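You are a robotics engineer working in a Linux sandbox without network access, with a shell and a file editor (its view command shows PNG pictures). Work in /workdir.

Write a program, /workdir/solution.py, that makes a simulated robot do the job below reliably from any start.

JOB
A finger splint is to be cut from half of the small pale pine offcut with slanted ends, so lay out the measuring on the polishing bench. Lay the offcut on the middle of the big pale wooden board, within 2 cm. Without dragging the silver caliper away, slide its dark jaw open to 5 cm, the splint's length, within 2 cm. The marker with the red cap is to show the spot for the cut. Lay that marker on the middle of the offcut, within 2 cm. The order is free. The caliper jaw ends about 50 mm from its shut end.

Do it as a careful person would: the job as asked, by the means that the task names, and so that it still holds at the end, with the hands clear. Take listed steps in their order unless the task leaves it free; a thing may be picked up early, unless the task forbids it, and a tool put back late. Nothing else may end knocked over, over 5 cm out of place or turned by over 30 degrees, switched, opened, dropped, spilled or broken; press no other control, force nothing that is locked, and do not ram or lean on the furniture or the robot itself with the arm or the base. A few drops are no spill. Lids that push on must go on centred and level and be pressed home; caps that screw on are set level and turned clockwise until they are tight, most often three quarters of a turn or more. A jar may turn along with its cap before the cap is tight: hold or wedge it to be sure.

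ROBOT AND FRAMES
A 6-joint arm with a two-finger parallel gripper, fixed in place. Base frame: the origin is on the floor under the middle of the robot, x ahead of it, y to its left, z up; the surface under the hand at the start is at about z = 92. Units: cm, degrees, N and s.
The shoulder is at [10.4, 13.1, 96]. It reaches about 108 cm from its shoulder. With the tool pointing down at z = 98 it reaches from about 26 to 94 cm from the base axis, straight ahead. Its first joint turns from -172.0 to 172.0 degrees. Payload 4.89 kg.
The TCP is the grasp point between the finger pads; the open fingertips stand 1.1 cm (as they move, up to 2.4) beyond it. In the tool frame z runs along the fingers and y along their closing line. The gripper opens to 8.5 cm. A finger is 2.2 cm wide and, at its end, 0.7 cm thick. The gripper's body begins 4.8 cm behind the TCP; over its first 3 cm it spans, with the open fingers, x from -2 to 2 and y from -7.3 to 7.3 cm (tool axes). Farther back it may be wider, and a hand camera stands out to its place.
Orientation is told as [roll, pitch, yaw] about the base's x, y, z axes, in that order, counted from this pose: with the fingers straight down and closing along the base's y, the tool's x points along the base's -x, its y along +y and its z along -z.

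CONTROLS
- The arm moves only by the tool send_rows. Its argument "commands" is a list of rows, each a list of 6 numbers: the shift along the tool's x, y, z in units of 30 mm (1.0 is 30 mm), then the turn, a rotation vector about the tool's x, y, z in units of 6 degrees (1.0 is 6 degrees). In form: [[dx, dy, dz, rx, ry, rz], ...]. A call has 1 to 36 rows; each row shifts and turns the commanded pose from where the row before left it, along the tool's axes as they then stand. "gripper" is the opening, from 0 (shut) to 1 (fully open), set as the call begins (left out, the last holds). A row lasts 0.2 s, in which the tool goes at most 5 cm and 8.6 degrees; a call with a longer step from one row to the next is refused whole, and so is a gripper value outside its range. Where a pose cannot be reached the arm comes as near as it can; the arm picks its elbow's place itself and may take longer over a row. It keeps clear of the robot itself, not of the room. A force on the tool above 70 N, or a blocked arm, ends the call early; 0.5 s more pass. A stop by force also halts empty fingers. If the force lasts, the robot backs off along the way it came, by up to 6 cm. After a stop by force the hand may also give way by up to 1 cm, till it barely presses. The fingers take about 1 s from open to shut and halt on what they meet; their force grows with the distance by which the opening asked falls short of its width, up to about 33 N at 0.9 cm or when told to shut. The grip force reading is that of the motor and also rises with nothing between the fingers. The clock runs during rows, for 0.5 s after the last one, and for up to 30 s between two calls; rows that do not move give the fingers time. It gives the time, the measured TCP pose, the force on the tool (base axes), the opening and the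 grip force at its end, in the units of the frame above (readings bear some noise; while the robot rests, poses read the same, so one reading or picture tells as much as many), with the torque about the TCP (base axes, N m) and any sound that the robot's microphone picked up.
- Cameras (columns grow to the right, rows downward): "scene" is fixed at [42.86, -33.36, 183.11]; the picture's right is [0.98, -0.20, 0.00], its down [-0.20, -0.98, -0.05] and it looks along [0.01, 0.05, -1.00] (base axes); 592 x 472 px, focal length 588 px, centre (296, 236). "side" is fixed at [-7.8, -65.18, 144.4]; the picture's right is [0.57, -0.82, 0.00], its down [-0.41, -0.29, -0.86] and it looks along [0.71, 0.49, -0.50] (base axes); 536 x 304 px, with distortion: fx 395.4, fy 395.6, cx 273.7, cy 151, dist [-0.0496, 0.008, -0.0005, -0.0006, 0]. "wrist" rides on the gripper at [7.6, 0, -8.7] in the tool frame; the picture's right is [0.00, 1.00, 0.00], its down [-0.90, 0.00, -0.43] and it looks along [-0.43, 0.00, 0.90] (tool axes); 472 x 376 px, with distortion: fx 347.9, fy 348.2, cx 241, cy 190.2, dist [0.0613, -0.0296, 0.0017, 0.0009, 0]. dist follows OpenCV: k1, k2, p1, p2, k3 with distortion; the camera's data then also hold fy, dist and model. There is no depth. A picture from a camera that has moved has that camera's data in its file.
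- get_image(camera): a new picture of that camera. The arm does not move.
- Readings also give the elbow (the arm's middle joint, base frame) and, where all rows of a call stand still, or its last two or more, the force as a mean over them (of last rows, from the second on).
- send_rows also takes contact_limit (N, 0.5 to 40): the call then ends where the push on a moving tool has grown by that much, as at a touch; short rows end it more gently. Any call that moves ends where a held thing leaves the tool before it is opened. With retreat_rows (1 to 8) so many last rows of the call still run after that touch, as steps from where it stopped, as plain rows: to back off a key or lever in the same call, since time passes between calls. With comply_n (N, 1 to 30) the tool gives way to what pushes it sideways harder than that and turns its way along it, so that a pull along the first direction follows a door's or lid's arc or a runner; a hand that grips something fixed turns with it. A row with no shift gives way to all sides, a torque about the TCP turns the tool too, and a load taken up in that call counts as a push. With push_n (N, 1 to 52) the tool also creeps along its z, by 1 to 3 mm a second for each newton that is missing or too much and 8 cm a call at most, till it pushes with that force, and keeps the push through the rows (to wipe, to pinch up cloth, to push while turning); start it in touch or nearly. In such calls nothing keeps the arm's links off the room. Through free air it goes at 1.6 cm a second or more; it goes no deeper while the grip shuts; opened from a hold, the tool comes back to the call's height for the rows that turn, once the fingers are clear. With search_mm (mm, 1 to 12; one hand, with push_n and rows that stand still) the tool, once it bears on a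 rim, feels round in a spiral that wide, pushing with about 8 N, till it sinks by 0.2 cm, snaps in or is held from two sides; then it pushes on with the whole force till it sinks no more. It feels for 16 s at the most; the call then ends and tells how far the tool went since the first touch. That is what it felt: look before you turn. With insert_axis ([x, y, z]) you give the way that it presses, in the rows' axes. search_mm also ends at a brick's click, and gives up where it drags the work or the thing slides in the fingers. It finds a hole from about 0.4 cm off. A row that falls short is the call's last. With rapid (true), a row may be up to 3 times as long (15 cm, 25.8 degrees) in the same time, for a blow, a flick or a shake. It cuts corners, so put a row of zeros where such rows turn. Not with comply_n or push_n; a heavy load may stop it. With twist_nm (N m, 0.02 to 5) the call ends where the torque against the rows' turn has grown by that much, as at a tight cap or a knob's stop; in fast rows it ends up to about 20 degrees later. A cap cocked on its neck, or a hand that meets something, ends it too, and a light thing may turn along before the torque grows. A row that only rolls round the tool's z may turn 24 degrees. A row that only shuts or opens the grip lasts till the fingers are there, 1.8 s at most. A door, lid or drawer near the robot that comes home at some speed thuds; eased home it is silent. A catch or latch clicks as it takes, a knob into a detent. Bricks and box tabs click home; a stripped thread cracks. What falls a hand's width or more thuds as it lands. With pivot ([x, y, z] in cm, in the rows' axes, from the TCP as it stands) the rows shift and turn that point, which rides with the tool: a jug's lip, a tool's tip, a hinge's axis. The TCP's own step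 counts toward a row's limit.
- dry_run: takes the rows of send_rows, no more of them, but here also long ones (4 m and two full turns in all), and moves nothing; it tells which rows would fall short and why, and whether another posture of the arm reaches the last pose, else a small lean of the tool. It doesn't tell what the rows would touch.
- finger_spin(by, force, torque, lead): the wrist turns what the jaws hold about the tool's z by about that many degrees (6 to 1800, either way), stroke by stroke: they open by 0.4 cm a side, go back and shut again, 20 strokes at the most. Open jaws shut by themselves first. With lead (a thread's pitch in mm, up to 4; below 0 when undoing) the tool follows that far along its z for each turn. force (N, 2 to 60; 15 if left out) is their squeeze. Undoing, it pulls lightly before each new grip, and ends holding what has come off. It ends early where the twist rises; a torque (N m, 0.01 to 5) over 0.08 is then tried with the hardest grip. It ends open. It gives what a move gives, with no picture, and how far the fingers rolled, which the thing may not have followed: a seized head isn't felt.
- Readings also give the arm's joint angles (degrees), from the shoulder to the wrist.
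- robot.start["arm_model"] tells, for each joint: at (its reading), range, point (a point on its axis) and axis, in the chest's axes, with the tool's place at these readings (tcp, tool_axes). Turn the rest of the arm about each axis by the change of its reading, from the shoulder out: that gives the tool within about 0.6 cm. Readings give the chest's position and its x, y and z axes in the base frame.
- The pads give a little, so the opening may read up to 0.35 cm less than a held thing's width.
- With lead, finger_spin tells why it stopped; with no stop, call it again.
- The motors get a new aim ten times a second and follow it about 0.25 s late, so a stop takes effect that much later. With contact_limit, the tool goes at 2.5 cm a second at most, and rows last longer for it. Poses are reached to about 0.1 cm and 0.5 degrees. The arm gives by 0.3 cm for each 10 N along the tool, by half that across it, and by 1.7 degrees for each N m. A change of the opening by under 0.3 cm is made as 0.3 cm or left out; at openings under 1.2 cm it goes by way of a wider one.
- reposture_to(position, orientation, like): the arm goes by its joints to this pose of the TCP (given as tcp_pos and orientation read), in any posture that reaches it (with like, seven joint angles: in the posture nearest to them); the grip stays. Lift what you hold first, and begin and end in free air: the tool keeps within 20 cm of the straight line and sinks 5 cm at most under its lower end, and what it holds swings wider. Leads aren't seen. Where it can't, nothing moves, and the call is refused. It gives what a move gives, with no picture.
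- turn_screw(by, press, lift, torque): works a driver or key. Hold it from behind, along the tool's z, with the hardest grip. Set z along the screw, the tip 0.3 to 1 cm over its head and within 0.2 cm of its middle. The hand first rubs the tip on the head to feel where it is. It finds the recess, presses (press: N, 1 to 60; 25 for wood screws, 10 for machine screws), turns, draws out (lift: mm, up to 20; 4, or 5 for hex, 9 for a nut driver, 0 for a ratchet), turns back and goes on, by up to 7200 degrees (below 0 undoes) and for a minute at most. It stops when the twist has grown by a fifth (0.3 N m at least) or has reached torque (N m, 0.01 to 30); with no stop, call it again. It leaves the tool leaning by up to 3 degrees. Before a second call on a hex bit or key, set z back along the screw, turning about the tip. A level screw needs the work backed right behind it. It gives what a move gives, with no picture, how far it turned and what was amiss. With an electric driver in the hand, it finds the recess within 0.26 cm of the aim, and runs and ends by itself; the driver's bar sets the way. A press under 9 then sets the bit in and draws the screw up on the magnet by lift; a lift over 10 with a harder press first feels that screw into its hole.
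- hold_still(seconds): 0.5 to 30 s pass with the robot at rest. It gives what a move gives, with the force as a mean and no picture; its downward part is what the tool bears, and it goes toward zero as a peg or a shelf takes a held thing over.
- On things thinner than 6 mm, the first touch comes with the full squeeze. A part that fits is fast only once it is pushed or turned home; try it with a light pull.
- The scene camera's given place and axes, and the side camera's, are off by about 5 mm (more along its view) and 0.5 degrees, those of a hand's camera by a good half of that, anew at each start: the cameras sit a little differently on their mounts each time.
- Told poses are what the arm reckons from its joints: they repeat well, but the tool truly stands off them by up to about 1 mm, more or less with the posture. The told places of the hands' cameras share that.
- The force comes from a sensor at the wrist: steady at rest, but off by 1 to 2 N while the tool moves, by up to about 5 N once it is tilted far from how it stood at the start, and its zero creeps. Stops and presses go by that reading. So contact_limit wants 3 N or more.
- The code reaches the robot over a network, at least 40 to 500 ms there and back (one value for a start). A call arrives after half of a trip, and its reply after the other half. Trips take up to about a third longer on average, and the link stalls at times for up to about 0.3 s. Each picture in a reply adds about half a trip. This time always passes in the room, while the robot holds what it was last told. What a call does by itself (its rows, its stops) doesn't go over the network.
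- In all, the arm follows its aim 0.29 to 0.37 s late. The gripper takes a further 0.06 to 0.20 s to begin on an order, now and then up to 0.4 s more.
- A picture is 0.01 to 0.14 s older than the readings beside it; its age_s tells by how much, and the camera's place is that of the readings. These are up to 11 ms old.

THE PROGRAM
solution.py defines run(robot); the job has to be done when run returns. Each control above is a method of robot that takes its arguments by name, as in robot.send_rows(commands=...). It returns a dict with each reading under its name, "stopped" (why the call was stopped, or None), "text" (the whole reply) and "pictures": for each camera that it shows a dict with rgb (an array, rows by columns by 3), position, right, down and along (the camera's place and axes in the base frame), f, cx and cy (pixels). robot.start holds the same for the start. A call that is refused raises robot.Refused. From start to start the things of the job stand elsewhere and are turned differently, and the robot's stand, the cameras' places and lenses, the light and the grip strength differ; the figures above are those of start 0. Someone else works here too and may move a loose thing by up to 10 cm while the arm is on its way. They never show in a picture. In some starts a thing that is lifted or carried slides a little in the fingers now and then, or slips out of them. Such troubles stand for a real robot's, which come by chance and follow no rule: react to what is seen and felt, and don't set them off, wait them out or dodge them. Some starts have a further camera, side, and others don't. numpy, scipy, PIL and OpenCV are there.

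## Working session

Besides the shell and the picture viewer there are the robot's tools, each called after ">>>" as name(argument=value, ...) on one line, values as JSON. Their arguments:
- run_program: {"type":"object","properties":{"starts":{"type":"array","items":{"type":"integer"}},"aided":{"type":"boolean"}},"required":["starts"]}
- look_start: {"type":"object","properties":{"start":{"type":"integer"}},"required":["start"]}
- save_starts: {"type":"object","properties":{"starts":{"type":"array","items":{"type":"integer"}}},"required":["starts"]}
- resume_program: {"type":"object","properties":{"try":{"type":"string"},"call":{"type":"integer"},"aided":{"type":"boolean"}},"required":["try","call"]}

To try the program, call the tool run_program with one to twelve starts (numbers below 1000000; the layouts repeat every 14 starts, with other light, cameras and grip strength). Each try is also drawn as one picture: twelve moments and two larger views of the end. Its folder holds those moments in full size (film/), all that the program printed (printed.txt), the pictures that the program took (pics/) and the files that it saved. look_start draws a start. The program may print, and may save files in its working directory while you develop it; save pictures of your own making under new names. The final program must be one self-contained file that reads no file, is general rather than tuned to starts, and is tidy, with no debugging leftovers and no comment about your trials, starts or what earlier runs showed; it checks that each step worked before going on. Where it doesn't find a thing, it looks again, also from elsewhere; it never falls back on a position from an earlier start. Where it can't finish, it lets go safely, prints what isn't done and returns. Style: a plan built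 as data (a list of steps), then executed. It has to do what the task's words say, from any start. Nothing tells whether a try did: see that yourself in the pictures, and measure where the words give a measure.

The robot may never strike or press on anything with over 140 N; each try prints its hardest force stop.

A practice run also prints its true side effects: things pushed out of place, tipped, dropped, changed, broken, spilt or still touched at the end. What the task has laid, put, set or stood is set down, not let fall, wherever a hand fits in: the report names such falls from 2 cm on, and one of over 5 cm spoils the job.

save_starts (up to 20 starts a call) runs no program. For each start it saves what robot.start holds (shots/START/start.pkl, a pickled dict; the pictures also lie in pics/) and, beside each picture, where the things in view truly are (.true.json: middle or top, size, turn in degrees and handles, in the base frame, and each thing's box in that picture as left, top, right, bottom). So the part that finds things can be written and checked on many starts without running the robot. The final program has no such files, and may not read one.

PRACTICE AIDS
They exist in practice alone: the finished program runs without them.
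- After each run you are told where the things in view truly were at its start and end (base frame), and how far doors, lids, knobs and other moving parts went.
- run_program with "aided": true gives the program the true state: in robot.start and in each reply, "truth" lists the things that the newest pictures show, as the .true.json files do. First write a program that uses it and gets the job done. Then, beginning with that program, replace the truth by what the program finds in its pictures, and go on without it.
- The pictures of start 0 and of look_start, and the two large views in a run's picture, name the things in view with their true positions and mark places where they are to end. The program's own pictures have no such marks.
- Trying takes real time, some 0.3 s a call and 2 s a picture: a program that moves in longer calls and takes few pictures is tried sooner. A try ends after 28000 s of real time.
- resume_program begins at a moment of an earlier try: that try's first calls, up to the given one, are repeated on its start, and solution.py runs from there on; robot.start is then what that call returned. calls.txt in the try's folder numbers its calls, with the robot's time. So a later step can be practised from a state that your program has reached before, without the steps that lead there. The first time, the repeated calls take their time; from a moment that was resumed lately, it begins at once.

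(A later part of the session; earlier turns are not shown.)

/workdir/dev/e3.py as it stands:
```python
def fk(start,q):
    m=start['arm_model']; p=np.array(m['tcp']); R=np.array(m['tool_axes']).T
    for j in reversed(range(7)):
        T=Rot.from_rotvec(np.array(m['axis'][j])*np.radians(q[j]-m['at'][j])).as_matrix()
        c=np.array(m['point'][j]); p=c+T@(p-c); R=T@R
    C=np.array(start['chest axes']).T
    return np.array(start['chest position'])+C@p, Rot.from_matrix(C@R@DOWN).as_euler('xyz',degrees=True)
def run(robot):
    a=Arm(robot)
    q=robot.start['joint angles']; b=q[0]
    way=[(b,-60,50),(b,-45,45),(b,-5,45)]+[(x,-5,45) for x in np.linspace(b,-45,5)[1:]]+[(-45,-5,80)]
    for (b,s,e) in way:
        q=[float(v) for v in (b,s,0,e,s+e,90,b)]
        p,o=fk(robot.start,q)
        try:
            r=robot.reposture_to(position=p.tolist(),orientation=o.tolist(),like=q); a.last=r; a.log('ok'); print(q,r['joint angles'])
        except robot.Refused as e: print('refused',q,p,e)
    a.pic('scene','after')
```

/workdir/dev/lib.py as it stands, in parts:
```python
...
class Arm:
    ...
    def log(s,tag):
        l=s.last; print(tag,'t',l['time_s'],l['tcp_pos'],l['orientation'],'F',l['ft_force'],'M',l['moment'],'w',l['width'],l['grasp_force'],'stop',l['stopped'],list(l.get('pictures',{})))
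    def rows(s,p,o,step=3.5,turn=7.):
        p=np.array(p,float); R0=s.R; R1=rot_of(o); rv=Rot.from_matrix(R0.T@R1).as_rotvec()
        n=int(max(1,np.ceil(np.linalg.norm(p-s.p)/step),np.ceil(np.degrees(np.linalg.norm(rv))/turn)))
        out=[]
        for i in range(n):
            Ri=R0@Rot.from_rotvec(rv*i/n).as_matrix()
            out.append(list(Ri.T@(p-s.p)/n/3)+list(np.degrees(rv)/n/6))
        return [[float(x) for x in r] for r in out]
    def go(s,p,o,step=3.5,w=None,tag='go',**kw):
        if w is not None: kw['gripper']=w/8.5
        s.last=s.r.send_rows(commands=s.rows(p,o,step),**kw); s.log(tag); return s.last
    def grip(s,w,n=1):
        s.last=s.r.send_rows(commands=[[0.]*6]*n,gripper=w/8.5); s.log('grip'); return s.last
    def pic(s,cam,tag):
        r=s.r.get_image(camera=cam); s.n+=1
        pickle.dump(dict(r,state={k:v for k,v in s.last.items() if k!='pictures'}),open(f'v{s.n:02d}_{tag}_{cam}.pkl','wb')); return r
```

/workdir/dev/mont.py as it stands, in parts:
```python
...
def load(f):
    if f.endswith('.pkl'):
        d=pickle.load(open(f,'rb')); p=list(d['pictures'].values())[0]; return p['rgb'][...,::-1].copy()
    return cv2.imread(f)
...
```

View /tmp/a.png

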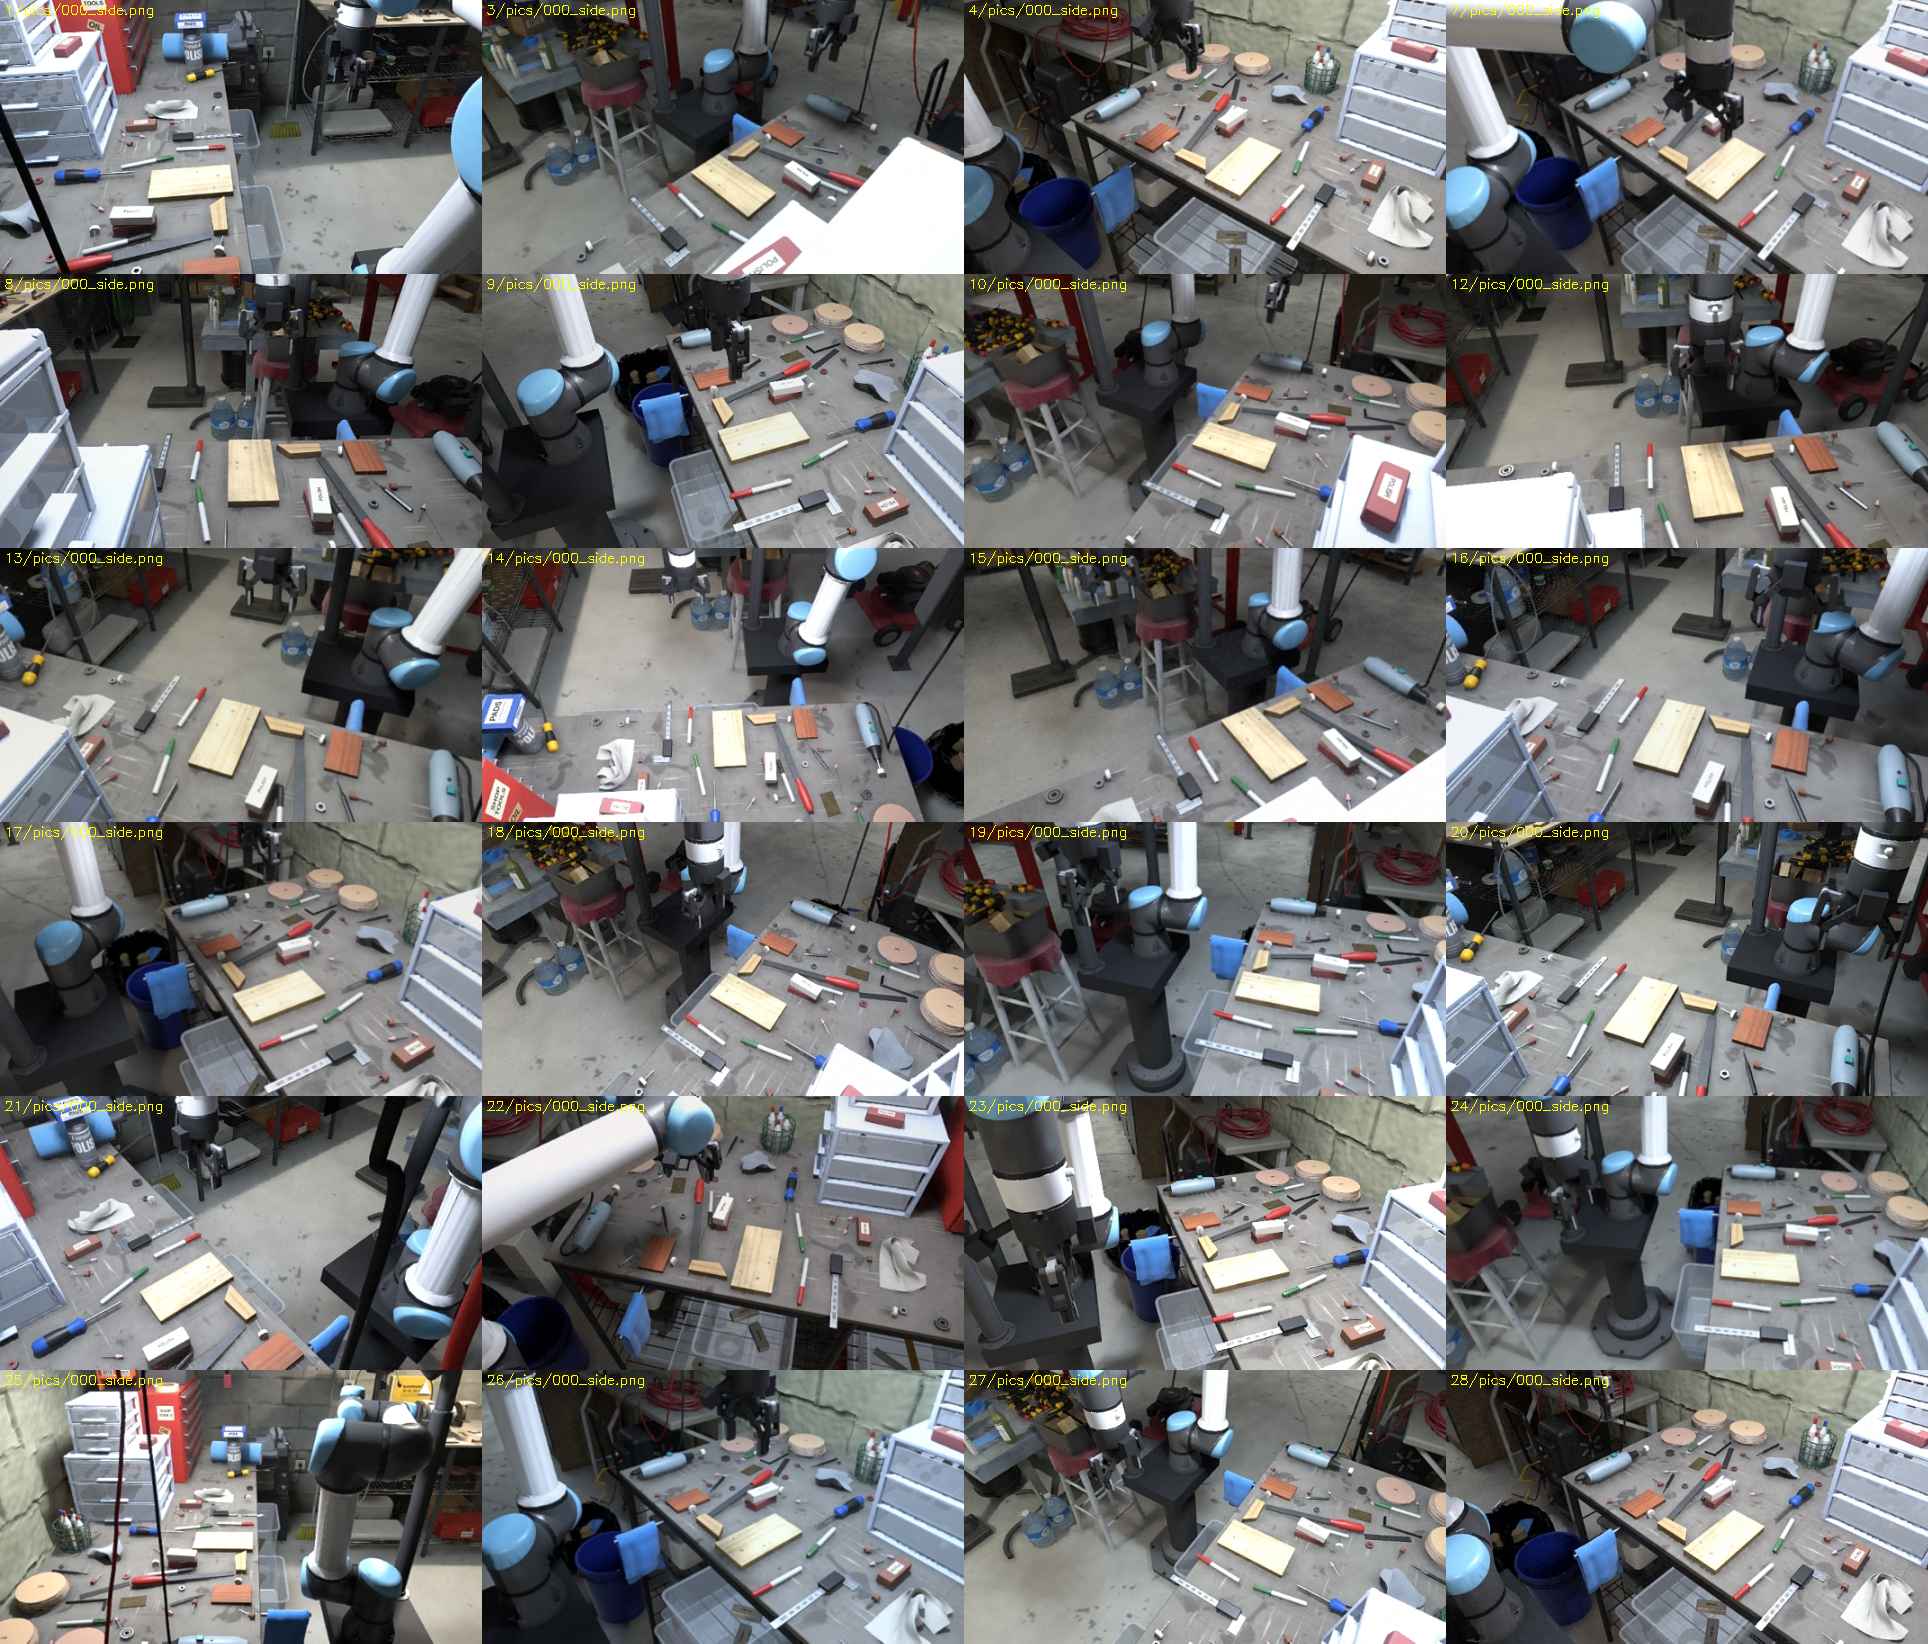

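```bash
cd /workdir; cat > dev/geo.py <<'E'
import numpy as np,cv2,pickle
def KD(p):
    return np.array([[p['f'],0,p['cx']],[0,p.get('fy',p['f']),p['cy']],[0,0,1.]]),np.array(p.get('dist',[0]*5),float)
def proj(p,P):
    P=np.atleast_2d(np.array(P,float)); R=np.array([p['right'],p['down'],p['along']]); C=(P-p['position'])@R.T
    K,D=KD(p); return cv2.projectPoints(C,np.zeros(3),np.zeros(3),K,D)[0][:,0]
def ray(p,uv):
    K,D=KD(p); n=cv2.undistortPoints(np.array(uv,float).reshape(-1,1,2),K,D)[:,0]
    R=np.array([p['right'],p['down'],p['along']]); return np.c_[n,np.ones(len(n))]@R
def onz(p,uv,z):
    r=ray(p,uv); return p['position']+r*((z-p['position'][2])/r[:,2:3])
def rect(p,x0,x1,y0,y1,z,res):
    X,Y=np.meshgrid(np.arange(x0,x1,res),np.arange(y1,y0,-res)); uv=proj(p,np.c_[X.ravel(),Y.ravel(),np.full(X.size,z)]).reshape(*X.shape,2).astype(np.float32)
    return cv2.remap(p['rgb'],uv[...,0]-.5,uv[...,1]-.5,cv2.INTER_CUBIC)
def shot(s): return pickle.load(open(f'/workdir/shots/{s}/start.pkl','rb'))
def pk(f): return list(pickle.load(open(f,'rb'))['pictures'].values())[0]
E
cd dev; python3 - <<'E'
from geo import *
print(onz(shot(2)['pictures']['scene'],[[778/1.4,(1110-700)/1.4]],80))
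ims=[]
for s in (25,19,24,6,14,10):
    p=shot(s)['pictures']['side']; im=cv2.resize(p['rgb'][...,::-1],None,fx=1.6,fy=1.6)
    im=(255*(im/255.)**.6).astype(np.uint8)
    for z in range(80,190,10):
        u=proj(p,[[-12,-12,z]])[0]*1.6; cv2.circle(im,tuple(int(v) for v in u),2,(0,0,255),-1); cv2.putText(im,str(z),(int(u[0])+4,int(u[1])),0,.4,(0,255,255))
    ims.append(im)
cv2.imwrite('/tmp/a.png',np.vstack([np.hstack(ims[i:i+2]) for i in (0,2,4)]))
E
```

```text
[[ -8.35308548 -18.0908897   80.        ]]
```

View /tmp/a.png

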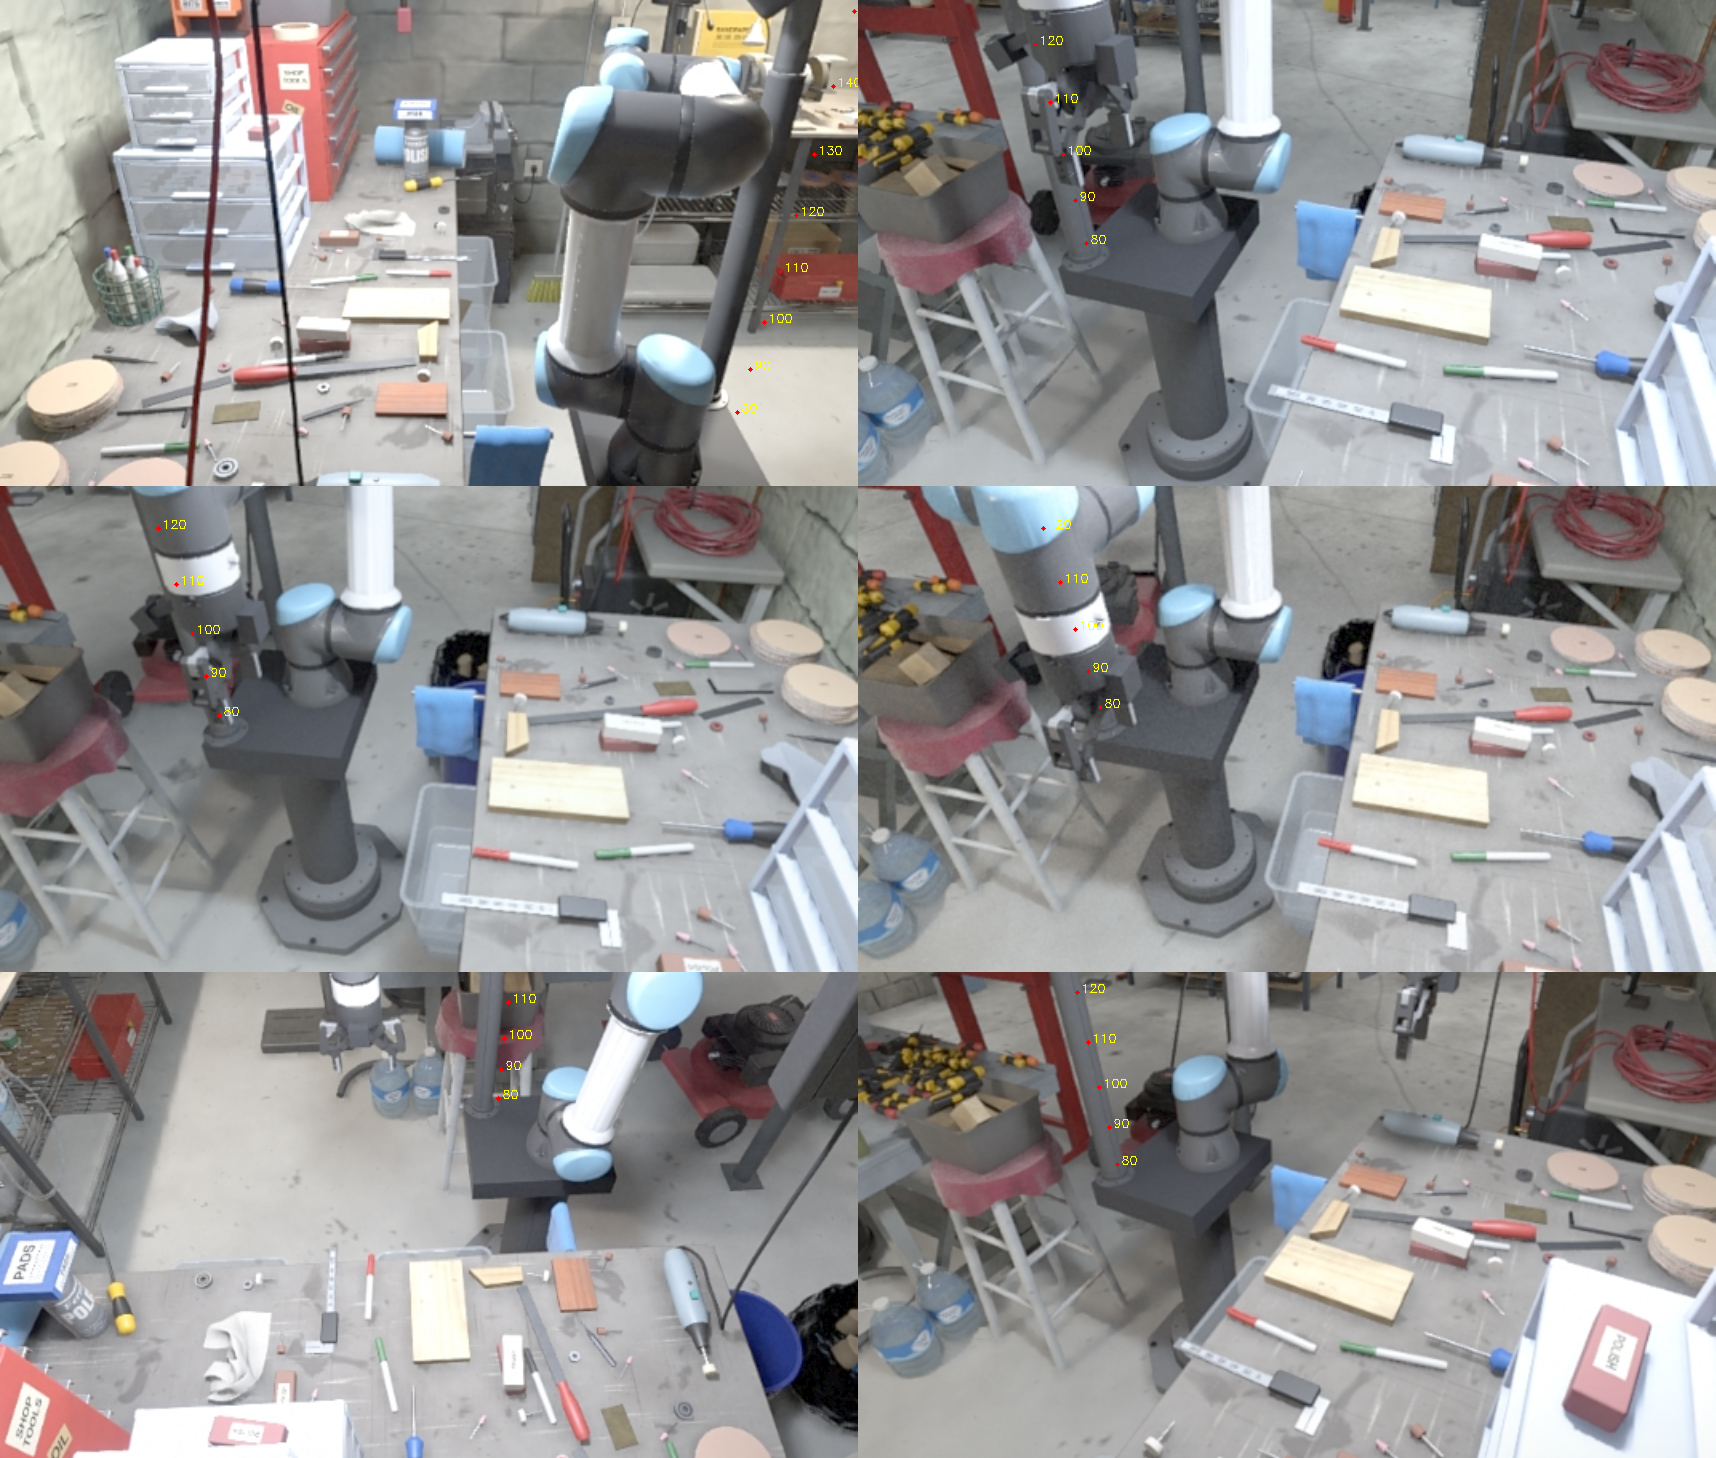

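```bash
cd /workdir; python3 - <<'E'
s=open('dev/e3.py').read()
s=s[:s.index('def run')]+'''
def run(robot):
    a=Arm(robot)
    q=robot.start['joint angles']; b=q[0]
    a.grip(0)
    way=[(b,-65,50),(132,-55,45),(132,-40,45),(132,-25,45),(132,-5,45)]+[(x,-5,45) for x in np.linspace(132,-45,5)[1:]]+[(-45,-5,80)]
    for (b,s,e) in way:
      for (w,r6) in ((90,0),(90,-45),(90,-90),(70,0),(110,0),(60,-45),(120,-45)):
        q=[float(v) for v in (b,s,0,e,s+e,w,r6)]
        p,o=fk(robot.start,q)
        try:
            r=robot.reposture_to(position=p.tolist(),orientation=o.tolist(),like=q); a.last=r; a.log('ok'); print(q,r['joint angles']); break
        except robot.Refused as err: print('refused',q,p.round(),err)
      else: break
    a.pic('scene','after')
'''
open('dev/e3.py','w').write(s)
E
cat dev/lib.py dev/e3.py > solution.py
```

```text
(no output)
```

>>> run_program(starts=[11], aided=true)

```text
start 11: the program ran to its end; ended at 9 s after 16 calls; force stops 0; side effects: none; picture: runs/008_start11/film.png
truly, at the start (base frame, cm): split pine offcut middle [44.0, -15.8, 92.9], turned -90.0 degrees; bare maple board middle [50.0, -27.0, 92.9], turned 180.0 degrees; caliper jaw middle [52.7, -47.1, 93.0], slid to -0.0 (shut 0.0, open 13.0); marker middle [46.3, -39.6, 92.8], turned 177.0 degrees; felt bob middle [41.9, -59.0, 93.1], turned -94.0 degrees; hex nut middle [42.6, -62.9, 92.4], turned 59.0 degrees; slide caliper middle [46.0, -48.7, 92.2], turned 180.0 degrees; ball bearing middle [41.1, -71.5, 92.5], turned 7.0 degrees; sanding drum middle [54.6, -55.5, 92.7], turned 2.0 degrees; rag middle [57.7, -63.2, 93.3], its own corners [[64.5, -67.4, 93.4], [57.6, -67.2, 92.1], [54.7, -69.7, 92.1], [48.6, -57.9, 92.1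]], 47% lying open
truly, at the end (base frame, cm): split pine offcut middle [44.0, -15.8, 92.9], turned -90.0 degrees; bare maple board middle [50.0, -27.0, 92.9], turned 180.0 degrees; caliper jaw middle [52.7, -47.1, 93.0], slid to -0.0 (shut 0.0, open 13.0); marker middle [46.3, -39.6, 92.8], turned 177.0 degrees
truly, parts that move: caliper jaw slides from 0 (shut) to 130 (open) mm: -0 at the start, -0 to -0 on the way, -0 at the end
grip t 1.9 [20.04, -52.33, 109.54] [-0.1, 0.0, 0.0] F [0.1, -0.1, -0.3] M [0.01, 0.01, 0.0] w 0.0 24.5 stop None []
ok t 5.0 [13.22, -40.26, 127.62] [0.0, 0.2, 119.4] F [0.2, 0.1, 0.0] M [-0.02, 0.02, -0.01] w 0.0 25.6 stop None []
[119.3, -65.0, 0.0, 50.0, -15.0, 90.0, 0.0] [119.3, -65.0, 0.0, 50.2, -15.1, 90.0, -0.1]
ok t 6.2 [17.26, -32.45, 134.82] [0.1, 0.0, 132.0] F [-0.2, -0.4, 0.1] M [0.05, -0.04, 0.0] w 0.0 25.2 stop None []
[132.0, -55.0, 0.0, 45.0, -10.0, 90.0, 0.0] [132.1, -55.0, 0.0, 45.0, -10.0, 89.9, 0.1]
refused [132.0, -40.0, 0.0, 45.0, 5.0, 90.0, 0.0] [  5. -19. 143.] it found no way there; nothing moved
refused [132.0, -40.0, 0.0, 45.0, 5.0, 90.0, -45.0] [  5. -19. 143.] it found no way there; nothing moved
refused [132.0, -40.0, 0.0, 45.0, 5.0, 90.0, -90.0] [  5. -19. 143.] it found no way there; nothing moved
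refused [132.0, -40.0, 0.0, 45.0, 5.0, 70.0, 0.0] [ -1. -25. 145.] it found no way there; nothing moved
ok t 7.8 [11.47, -13.76, 144.84] [-19.9, 0.0, 131.8] F [0.5, 0.0, -0.4] M [0.01, 0.03, 0.01] w 0.0 24.5 stop None []
[132.0, -40.0, 0.0, 45.0, 5.0, 110.0, 0.0] [132.1, -40.0, 0.0, 45.0, 5.0, 109.9, 0.3]
refused [132.0, -25.0, 0.0, 45.0, 20.0, 90.0, 0.0] [ -8.  -5. 147.] it found no way there; nothing moved
refused [132.0, -25.0, 0.0, 45.0, 20.0, 90.0, -45.0] [ -8.  -5. 147.] it found no way there; nothing moved
refused [132.0, -25.0, 0.0, 45.0, 20.0, 90.0, -90.0] [ -8.  -5. 147.] it found no way there; nothing moved
refused [132.0, -25.0, 0.0, 45.0, 20.0, 70.0, 0.0] [-14. -10. 149.] it found no way there; nothing moved
refused [132.0, -25.0, 0.0, 45.0, 20.0, 110.0, 0.0] [ -1.   1. 149.] it found no way there; nothing moved
refused [132.0, -25.0, 0.0, 45.0, 20.0, 60.0, -45.0] [-17. -13. 150.] it found no way there; nothing moved
refused [132.0, -25.0, 0.0, 45.0, 20.0, 120.0, -45.0] [  1.   3. 150.] it found no way there; nothing moved
```

```bash
cd /workdir; python3 - <<'E'
s=open('dev/e3.py').read()
s=s[:s.index('def run')]+'''
def sh(u,e):
    ss=np.linspace(-95,40,2000); uu=42.5*np.sin(np.radians(ss))+39.2*np.sin(np.radians(ss+e))+10
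    return float(np.interp(u,uu,ss))
def run(robot):
    a=Arm(robot)
    a.grip(0)
    def tr(b,u,e,w=90,r6=0,t=0):
        s=sh(u,e); q=[float(v) for v in (b,s,0,e,s+e+t,w,r6)]
        p,o=fk(robot.start,q)
        try:
            r=robot.reposture_to(position=p.tolist(),orientation=o.tolist(),like=q); a.last=r; print('OK',(b,u,e,w,r6),np.round(q).tolist(),r['joint angles'],r['tcp_pos']); return True
        except robot.Refused as err: print('no',(b,u,e,w,r6),p.round()); return False
    tr(119,-38,50); tr(132,-30,50)
    for e in (60,80,100,45,30,15):
        if not tr(132,-22,e): continue
        if tr(132,20,e) or tr(132,20,e,110) : break
        for u in (-18,-14,-10,-6,6,10,14,20):
            if not (tr(132,u,e) or tr(132,u,e,115)): 
                if u<-6: continue
        if a.last['tcp_pos'][1]>0: break
        tr(132,-22,e)
    a.pic('scene','after')
'''
open('dev/e3.py','w').write(s)
E
cat dev/lib.py dev/e3.py > solution.py
```

```text
(no output)
```

>>> run_program(starts=[11], aided=true)

```text
start 11: the program ran to its end; ended at 22 s after 61 calls; force stops 0; side effects: none; picture: runs/009_start11/film.png
truly, at the start (base frame, cm): split pine offcut middle [44.0, -15.8, 92.9], turned -90.0 degrees; bare maple board middle [50.0, -27.0, 92.9], turned 180.0 degrees; caliper jaw middle [52.7, -47.1, 93.0], slid to -0.0 (shut 0.0, open 13.0); marker middle [46.3, -39.6, 92.8], turned 177.0 degrees; felt bob middle [41.9, -59.0, 93.1], turned -94.0 degrees; hex nut middle [42.6, -62.9, 92.4], turned 59.0 degrees; slide caliper middle [46.0, -48.7, 92.2], turned 180.0 degrees; ball bearing middle [41.1, -71.5, 92.5], turned 7.0 degrees; sanding drum middle [54.6, -55.5, 92.7], turned 2.0 degrees; rag middle [57.7, -63.2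, 93.3], its own corners [[64.5, -67.4, 93.4], [57.6, -67.2, 92.1], [54.7, -69.7, 92.1], [48.6, -57.9, 92.1]], 47% lying open
truly, at the end (base frame, cm): split pine offcut middle [44.0, -15.8, 92.9], turned -90.0 degrees; bare maple board middle [50.0, -27.0, 92.9], turned 180.0 degrees; caliper jaw middle [52.7, -47.1, 93.0], slid to -0.0 (shut 0.0, open 13.0); marker middle [46.3, -39.6, 92.8], turned 177.0 degrees; felt bob middle [43.8, -7.8, 93.1], turned 75.0 degrees
truly, parts that move: caliper jaw slides from 0 (shut) to 130 (open) mm: -0 at the start, -0 to -0 on the way, -0 at the end
90, 0) [132.0, -56.0, 0.0, 60.0, 4.0, 90.0, 0.0] [131.9, -55.6, 0.0, 59.9, 4.3, 90.0, 0.2] [10.81, -25.4, 134.89]
OK (132, -22, 80, 90, 0) [132.0, -69.0, 0.0, 80.0, 11.0, 90.0, 0.0] [132.0, -68.7, 0.0, 80.0, 10.9, 90.0, 0.3] [10.77, -25.37, 125.61]
no (132, 20, 80, 90, 0) [-17.   6. 134.]
no (132, 20, 80, 110, 0) [-11.  11. 135.]
OK (132, -18, 80, 90, 0) [132.0, -65.0, 0.0, 80.0, 15.0, 90.0, 0.0] [132.0, -64.6, 0.0, 80.2, 15.3, 90.0, 0.3] [8.09, -22.34, 127.75]
OK (132, -14, 80, 90, 0) [132.0, -61.0, 0.0, 80.0, 19.0, 90.0, 0.0] [132.0, -60.4, 0.0, 79.9, 19.2, 90.0, 0.3] [5.42, -19.4, 129.66]
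no (132, -10, 80, 90, 0) [  3. -16. 131.]
no (132, -10, 80, 115, 0) [ 10. -10. 133.]
no (132, -6, 80, 90, 0) [  0. -13. 132.]
no (132, -6, 80, 115, 0) [  8.  -7. 135.]
no (132, 6, 80, 90, 0) [ -8.  -5. 134.]
no (132, 6, 80, 115, 0) [ -0.   2. 137.]
no (132, 10, 80, 90, 0) [-11.  -2. 134.]
no (132, 10, 80, 115, 0) [ -3.   5. 137.]
no (132, 14, 80, 90, 0) [-13.   1. 134.]
no (132, 14, 80, 115, 0) [ -6.   8. 137.]
no (132, 20, 80, 90, 0) [-17.   6. 134.]
no (132, 20, 80, 115, 0) [-10.  13. 136.]
OK (132, -22, 80, 90, 0) [132.0, -69.0, 0.0, 80.0, 11.0, 90.0, 0.0] [132.0, -68.8, 0.0, 79.9, 11.1, 90.0, 0.3] [10.83, -25.38, 125.59]
OK (132, -22, 100, 90, 0) [132.0, -85.0, 0.0, 100.0, 15.0, 90.0, 0.0] [132.0, -84.6, 0.0, 100.1, 15.1, 90.0, 0.3] [10.76, -25.3, 113.49]
no (132, 20, 100, 90, 0) [-17.   6. 123.]
no (132, 20, 100, 110, 0) [-11.  11. 125.]
OK (132, -18, 100, 90, 0) [132.0, -79.0, 0.0, 100.0, 21.0, 90.0, 0.0] [132.0, -79.3, 0.0, 100.1, 20.5, 90.0, 0.3] [8.08, -22.32, 116.26]
OK (132, -14, 100, 90, 0) [132.0, -74.0, 0.0, 100.0, 26.0, 90.0, 0.0] [132.0, -74.3, 0.0, 100.1, 25.4, 90.0, 0.3] [5.4, -19.35, 118.54]
no (132, -10, 100, 90, 0) [  3. -16. 120.]
no (132, -10, 100, 115, 0) [ 10. -10. 123.]
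no (132, -6, 100, 90, 0) [  0. -13. 122.]
no (132, -6, 100, 115, 0) [  8.  -7. 124.]
no (132, 6, 100, 90, 0) [ -8.  -5. 124.]
no (132, 6, 100, 115, 0) [ -0.   2. 126.]
no (132, 10, 100, 90, 0) [-11.  -2. 124.]
no (132, 10, 100, 115, 0) [ -3.   5. 127.]
no (132, 14, 100, 90, 0) [-13.   1. 124.]
no (132, 14, 100, 115, 0) [ -6.   8. 126.]
no (132, 20, 100, 90, 0) [-17.   6. 123.]
no (132, 20, 100, 115, 0) [-10.  13. 126.]
OK (132, -22, 100, 90, 0) [132.0, -85.0, 0.0, 100.0, 15.0, 90.0, 0.0] [132.0, -84.8, 0.0, 100.0, 15.2, 90.0, 0.3] [10.8, -25.34, 113.51]
no (132, -22, 45, 90, 0) [ 11. -25. 140.]
no (132, -22, 30, 90, 0) [ 11. -25. 144.]
no (132, -22, 15, 90, 0) [ 11. -25. 146.]
```

```bash
cd /workdir; python3 - <<'E'
s=open('dev/e3.py').read()
s=s[:s.index('    tr(119,-38,50)')]+'''
    tr(119,-38,50); tr(132,-30,70); tr(165,-22,70)
    for u in (-14,-10,-6,-3,3,6,10):
        tr(165,u,70)
    tr(165,-22,70); tr(132,-18,70)
    print(a.last['text'])
    for u in (-12,-6,0,6,12,20):
        s=sh(u,70); p,o=fk(robot.start,[132,s,0,70,s+70,90,0])
        print(u,robot.dry_run(commands=a.rows(p,o,3))['text'])
    for u in (-12,-6,6,12,20):
        s=sh(u,70); p,o=fk(robot.start,[132,s,0,70,s+70,90,0])
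        a.go(p,o,step=2); print(u,p.round(1),a.last['joint angles'])
        if a.last['stopped']: break
    a.pic('scene','after')
'''
open('dev/e3.py','w').write(s)
E
cat dev/lib.py dev/e3.py > solution.py
```

```text
(no output)
```

>>> run_program(starts=[11], aided=true)

```text
start 11: the program ran to its end; ended at 19 s after 25 calls; force stops 0; side effects: none; picture: runs/010_start11/film.png
truly, at the start (base frame, cm): split pine offcut middle [44.0, -15.8, 92.9], turned -90.0 degrees; bare maple board middle [50.0, -27.0, 92.9], turned 180.0 degrees; caliper jaw middle [52.7, -47.1, 93.0], slid to -0.0 (shut 0.0, open 13.0); marker middle [46.3, -39.6, 92.8], turned 177.0 degrees; felt bob middle [41.9, -59.0, 93.1], turned -94.0 degrees; hex nut middle [42.6, -62.9, 92.4], turned 59.0 degrees; slide caliper middle [46.0, -48.7, 92.2], turned 180.0 degrees; ball bearing middle [41.1, -71.5, 92.5], turned 7.0 degrees; sanding drum middle [54.6, -55.5, 92.7], turned 2.0 degrees; rag middle [57.7, -63.2, 93.3], its own corners [[64.5, -67.4, 93.4], [57.6, -67.2, 92.1], [54.7, -69.7, 92.1], [48.6, -57.9, 92.1]], 47% lying open
truly, at the end (base frame, cm): split pine offcut middle [44.0, -15.8, 92.9], turned -90.0 degrees; bare maple board middle [50.0, -27.0, 92.9], turned 180.0 degrees; caliper jaw middle [52.7, -47.1, 93.0], slid to -0.0 (shut 0.0, open 13.0); marker middle [46.3, -39.6, 92.8], turned 177.0 degrees
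truly, parts that move: caliper jaw slides from 0 (shut) to 130 (open) mm: -0 at the start, -0 to -0 on the way, -0 at the end
65.2, -62.0, 0.0, 70.2, 8.1, 89.8, 0.4]
elbow: [42.09, -10.31, 115.9]
chest position: [0.02, -0.01, 95.99]
chest axes: [[1.0, 0.0, 0.0], [0.0, 1.0, 0.0], [0.0, 0.0, 1.0]]
-12 would fall short: row 4, 5, 6, 7 (row 4: the arm would meet the robot's body; short by 1.9 cm and 3.0 degrees; no clear posture reaches the last pose from here; it does with the tool turned by [-10.0, 11.0, 0.0] degrees about the base axes)
-6 would fall short: row 7, 8, 9 (row 7: the arm would meet the robot's body; short by 1.5 cm and 2.0 degrees; no clear posture reaches the last pose from here; it does with the tool turned by [2.0, 30.0, 0.0] degrees about the base axes)
0 would fall short: row 6, 8, 9, 10, 11 (row 6: joint 1 at its end (1 is at the shoulder); short by 1.9 cm and 2.0 degrees; no clear posture reaches the last pose from here)
6 would fall short: row 4, 5, 6, 7, 9, 10, 11, 12 (row 4: joint 1 at its end (1 is at the shoulder); short by 3.0 cm and 3.0 degrees; no clear posture reaches the last pose from here; it does with the tool turned by [-2.0, -30.0, 0.0] degrees about the base axes)
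12 would fall short: row 3, 4, 5, 6, 7, 8, 9, 10, 11, 12, 13, 14 (row 3: joint 1 at its end (1 is at the shoulder); short by 1.9 cm and 1.0 degrees; no clear posture reaches the last pose from here; it does with the tool turned by [10.0, -11.0, 0.0] degrees about the base axes)
20 would fall short: row 3, 4, 5, 6, 7, 8, 9, 10, 11, 12, 13, 14, 15, 16, 17 (row 3: joint 1 at its end (1 is at the shoulder); short by 2.9 cm and 2.0 degrees; another posture of the arm reaches the last pose)
go t 14.7 [14.38, -18.36, 132.73] [-0.1, 0.2, 149.5] F [0.6, 0.7, 0.0] M [-0.09, 0.09, 0.0] w 0.0 25.4 stop None []
-12 [  4.1 -17.9 135. ] [156.0, -56.9, 0.0, 72.5, 15.4, 90.1, 6.5]
go t 15.7 [12.18, -17.55, 133.39] [-0.1, 0.2, 146.7] F [0.7, 0.1, -0.3] M [0.0, 0.1, 0.01] w 0.0 24.8 stop None []
-6 [ 1.000e-01 -1.340e+01  1.368e+02] [155.4, -55.1, 0.0, 72.9, 17.6, 90.1, 8.7]
go t 17.2 [6.89, -14.2, 134.78] [0.0, -0.1, 142.7] F [0.8, 0.0, 0.6] M [0.0, 0.1, 0.01] w 0.0 24.8 stop None []
6 [ -8.   -4.5 138.6] [163.3, -49.2, 0.0, 75.3, 26.2, 90.1, 20.6]
go t 18.1 [6.9, -14.21, 134.78] [0.0, -0.1, 142.7] F [1.2, 0.0, 0.0] M [0.0, 0.17, 0.0] w 0.0 25.3 stop None []
12 [-12.   -0.  138.7] [163.3, -49.2, 0.0, 75.3, 26.1, 90.1, 20.6]
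go t 18.9 [6.9, -14.21, 134.78] [0.0, -0.1, 142.7] F [1.0, 0.2, 0.1] M [-0.03, 0.14, 0.0] w 0.0 25.1 stop None []
20 [-17.3   5.9 138. ] [163.3, -49.2, 0.0, 75.3, 26.1, 90.1, 20.6]
```

```bash
cd /workdir; head -22 runs/010_start11/printed.txt | cut -c1-220
```

```text
grip t 1.9 [20.04, -52.33, 109.54] [-0.1, 0.0, 0.0] F [0.1, -0.1, -0.3] M [0.01, 0.01, 0.0] w 0.0 24.5 stop None []
OK (119, -38, 50, 90, 0) [119.0, -64.0, 0.0, 50.0, -14.0, 90.0, 0.0] [119.0, -64.3, 0.0, 50.1, -14.5, 90.0, 0.2] [12.73, -39.72, 128.25]
OK (132, -30, 70, 90, 0) [132.0, -70.0, 0.0, 70.0, -0.0, 90.0, 0.0] [132.1, -70.0, 0.0, 70.2, -0.2, 89.9, 0.3] [16.16, -31.29, 125.48]
OK (165, -22, 70, 90, 0) [165.0, -62.0, 0.0, 70.0, 8.0, 90.0, 0.0] [165.4, -61.8, 0.0, 70.1, 8.1, 89.7, 0.5] [23.78, -18.6, 130.63]
OK (165, -14, 70, 90, 0) [165.0, -54.0, 0.0, 70.0, 16.0, 90.0, 0.0] [165.2, -54.2, 0.0, 70.0, 15.5, 89.8, 0.4] [16.02, -16.6, 134.28]
OK (165, -10, 70, 90, 0) [165.0, -51.0, 0.0, 70.0, 19.0, 90.0, 0.0] [165.4, -50.5, 0.0, 70.0, 19.2, 89.8, 0.6] [12.18, -15.57, 135.73]
OK (165, -6, 70, 90, 0) [165.0, -47.0, 0.0, 70.0, 23.0, 90.0, 0.0] [166.0, -47.0, 0.0, 70.0, 22.8, 89.8, 1.2] [8.39, -14.48, 136.83]
no (165, -3, 70, 90, 0) [  5. -14. 137.]
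no (165, 3, 70, 90, 0) [ -0. -12. 138.]
no (165, 6, 70, 90, 0) [ -3. -11. 139.]
no (165, 10, 70, 90, 0) [ -7. -10. 139.]
OK (165, -22, 70, 90, 0) [165.0, -62.0, 0.0, 70.0, 8.0, 90.0, 0.0] [165.2, -62.0, 0.0, 70.2, 8.1, 89.8, 0.4] [23.78, -18.66, 130.53]
no (132, -18, 70, 90, 0) [  8. -22. 133.]
time_s: 12.3
tcp_pos: [23.78, -18.66, 130.53]
orientation: [0.2, 0.0, 164.8]
ft_force: [0.7, 0.3, 0.3]
moment: [-0.06, 0.11, 0.01]
width: 0.0
grasp_force: 25.1
joint angles: [165.2, -62.0, 0.0, 70.2, 8.1, 89.8, 0.4]
elbow: [42.09, -10.31, 115.9]
```

```bash
cd /workdir; python3 - <<'E'
s=open('dev/e3.py').read()
s=s[:s.index('def sh(')]+'''
def run(robot):
    a=Arm(robot)
    a.grip(0)
    def tr(b,s,e,t,w=90,r6=0):
        q=[float(v) for v in (b,s,0,e,s+e+t,w,r6)]
        p,o=fk(robot.start,q)
        try:
            r=robot.reposture_to(position=p.tolist(),orientation=o.tolist(),like=q); a.last=r; print('OK',(b,s,e,t,w),r['joint angles'],r['tcp_pos']); return True
        except robot.Refused as err: print('no',(b,s,e,t,w),p.round()); return False
    tr(119,-65,50,0); tr(145,-60,45,0); tr(145,-50,30,30); tr(145,-45,25,60); tr(145,-45,25,90);tr(145,-35,20,90)
    for b in (145,165,125):
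      for t,w in ((90,90),(90,140),(135,90),(180,90),(180,140),(135,140)):
        if not tr(b,-30,15,t,w): continue
        for s in (-24,-18,-12):
            if not tr(b,s,15,t,w): break
        else:
            tr(b,-2,15,t,w)
            for bb in (120,100,80,50):
                if not tr(bb,-2,15,t,w): break
            else:
                a.pic('scene','after'); return
        tr(b,-30,15,t,w)
'''
open('dev/e3.py','w').write(s)
E
cat dev/lib.py dev/e3.py > solution.py
```

```text
(no output)
```

>>> run_program(starts=[11], aided=true)

```text
start 11: the program ran to its end; ended at 101 s after 97 calls; force stops 0; side effects: none; picture: runs/011_start11/film.png
truly, at the start (base frame, cm): split pine offcut middle [44.0, -15.8, 92.9], turned -90.0 degrees; bare maple board middle [50.0, -27.0, 92.9], turned 180.0 degrees; caliper jaw middle [52.7, -47.1, 93.0], slid to -0.0 (shut 0.0, open 13.0); marker middle [46.3, -39.6, 92.8], turned 177.0 degrees; felt bob middle [41.9, -59.0, 93.1], turned -94.0 degrees; hex nut middle [42.6, -62.9, 92.4], turned 59.0 degrees; slide caliper middle [46.0, -48.7, 92.2], turned 180.0 degrees; ball bearing middle [41.1, -71.5, 92.5], turned 7.0 degrees; sanding drum middle [54.6, -55.5, 92.7], turned 2.0 degrees; rag middle [57.7, -63.2, 93.3], its own corners [[64.5, -67.4, 93.4], [57.6, -67.2, 92.1], [54.7, -69.7, 92.1], [48.6, -57.9, 92.1]], 47% lying open
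truly, at the end (base frame, cm): split pine offcut middle [44.0, -15.8, 92.9], turned -90.0 degrees; bare maple board middle [50.0, -27.0, 92.9], turned 180.0 degrees; caliper jaw middle [52.7, -47.1, 93.0], slid to -0.0 (shut 0.0, open 13.0); marker middle [46.3, -39.6, 92.8], turned 177.0 degrees
truly, parts that move: caliper jaw slides from 0 (shut) to 130 (open) mm: -0 at the start, -0 to -0 on the way, -0 at the end
90) [164.9, -18.2, 0.0, 15.3, 132.1, 90.0, -0.1] [7.52, -14.3, 199.7]
OK (165, -12, 15, 135, 90) [164.8, -12.2, 0.0, 15.2, 138.0, 89.9, 0.0] [-0.56, -12.16, 200.87]
OK (165, -2, 15, 135, 90) [160.2, -3.3, 0.0, 16.1, 147.8, 86.7, 3.2] [-14.27, -8.41, 200.83]
no (120, -2, 15, 135, 90) [-14.   8. 201.]
OK (165, -30, 15, 135, 90) [164.9, -30.0, 0.0, 15.1, 120.0, 89.9, -0.1] [23.09, -18.47, 194.83]
OK (165, -30, 15, 180, 90) [164.9, -30.1, 0.0, 15.1, 164.8, 90.1, -0.1] [42.46, -23.66, 194.88]
OK (165, -24, 15, 180, 90) [164.8, -24.3, 0.0, 15.4, 171.2, 90.1, 0.0] [34.81, -21.67, 197.68]
OK (165, -18, 15, 180, 90) [164.9, -18.1, 0.0, 15.2, 177.1, 90.1, 0.0] [26.79, -19.44, 199.77]
OK (165, -12, 15, 180, 90) [164.6, -12.2, 0.0, 15.3, 183.1, 90.1, 0.2] [18.8, -17.36, 200.88]
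OK (165, -2, 15, 180, 90) [163.9, -2.4, 0.0, 15.5, 193.1, 90.1, 0.9] [5.01, -13.59, 200.84]
no (120, -2, 15, 180, 90) [ -4.  -9. 201.]
OK (165, -30, 15, 180, 90) [164.9, -30.2, 0.0, 15.4, 164.9, 90.1, 0.0] [42.4, -23.67, 194.9]
OK (165, -30, 15, 180, 140) [165.0, -30.4, 0.0, 16.0, 165.7, 139.7, 0.2] [47.18, -5.78, 186.25]
OK (165, -24, 15, 180, 140) [165.0, -24.1, 0.0, 15.3, 171.4, 139.9, 0.2] [39.54, -3.69, 189.13]
OK (165, -18, 15, 180, 140) [165.1, -18.2, 0.0, 15.3, 177.1, 139.9, -0.1] [31.71, -1.55, 191.12]
OK (165, -12, 15, 180, 140) [165.1, -12.4, 0.0, 15.6, 183.3, 139.8, -0.1] [23.6, 0.59, 192.24]
OK (165, -2, 15, 180, 140) [165.5, -2.1, 0.0, 15.3, 193.8, 139.8, -0.8] [10.02, 4.19, 192.16]
no (120, -2, 15, 180, 140) [ 12.   0. 192.]
OK (165, -30, 15, 180, 140) [165.0, -30.4, 0.0, 15.9, 165.3, 139.9, 0.1] [47.22, -5.75, 186.23]
OK (165, -30, 15, 135, 140) [164.9, -30.1, 0.0, 15.1, 119.9, 140.0, 0.2] [33.92, -2.22, 188.7]
OK (165, -24, 15, 135, 140) [164.9, -24.2, 0.0, 15.1, 125.9, 140.0, 0.2] [26.31, -0.14, 191.54]
OK (165, -18, 15, 135, 140) [164.8, -18.2, 0.0, 15.2, 131.9, 140.0, 0.3] [18.3, 1.98, 193.59]
OK (165, -12, 15, 135, 140) [164.9, -11.9, 0.0, 14.8, 137.8, 140.0, 0.1] [10.1, 4.23, 194.81]
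OK (165, -2, 15, 135, 140) [160.6, -5.2, 0.0, 19.7, 146.0, 136.9, 4.6] [-3.53, 7.88, 194.74]
no (120, -2, 15, 135, 140) [  5.  12. 195.]
OK (165, -30, 15, 135, 140) [165.0, -30.0, 0.0, 14.9, 119.9, 139.9, 0.1] [33.98, -2.19, 188.73]
no (125, -30, 15, 90, 90) [ -1. -14. 181.]
no (125, -30, 15, 90, 140) [ 19. -10. 181.]
no (125, -30, 15, 135, 90) [  7. -25. 195.]
no (125, -30, 15, 180, 90) [ 19. -42. 195.]
no (125, -30, 15, 180, 140) [ 34. -31. 186.]
no (125, -30, 15, 135, 140) [ 26. -20. 189.]
```

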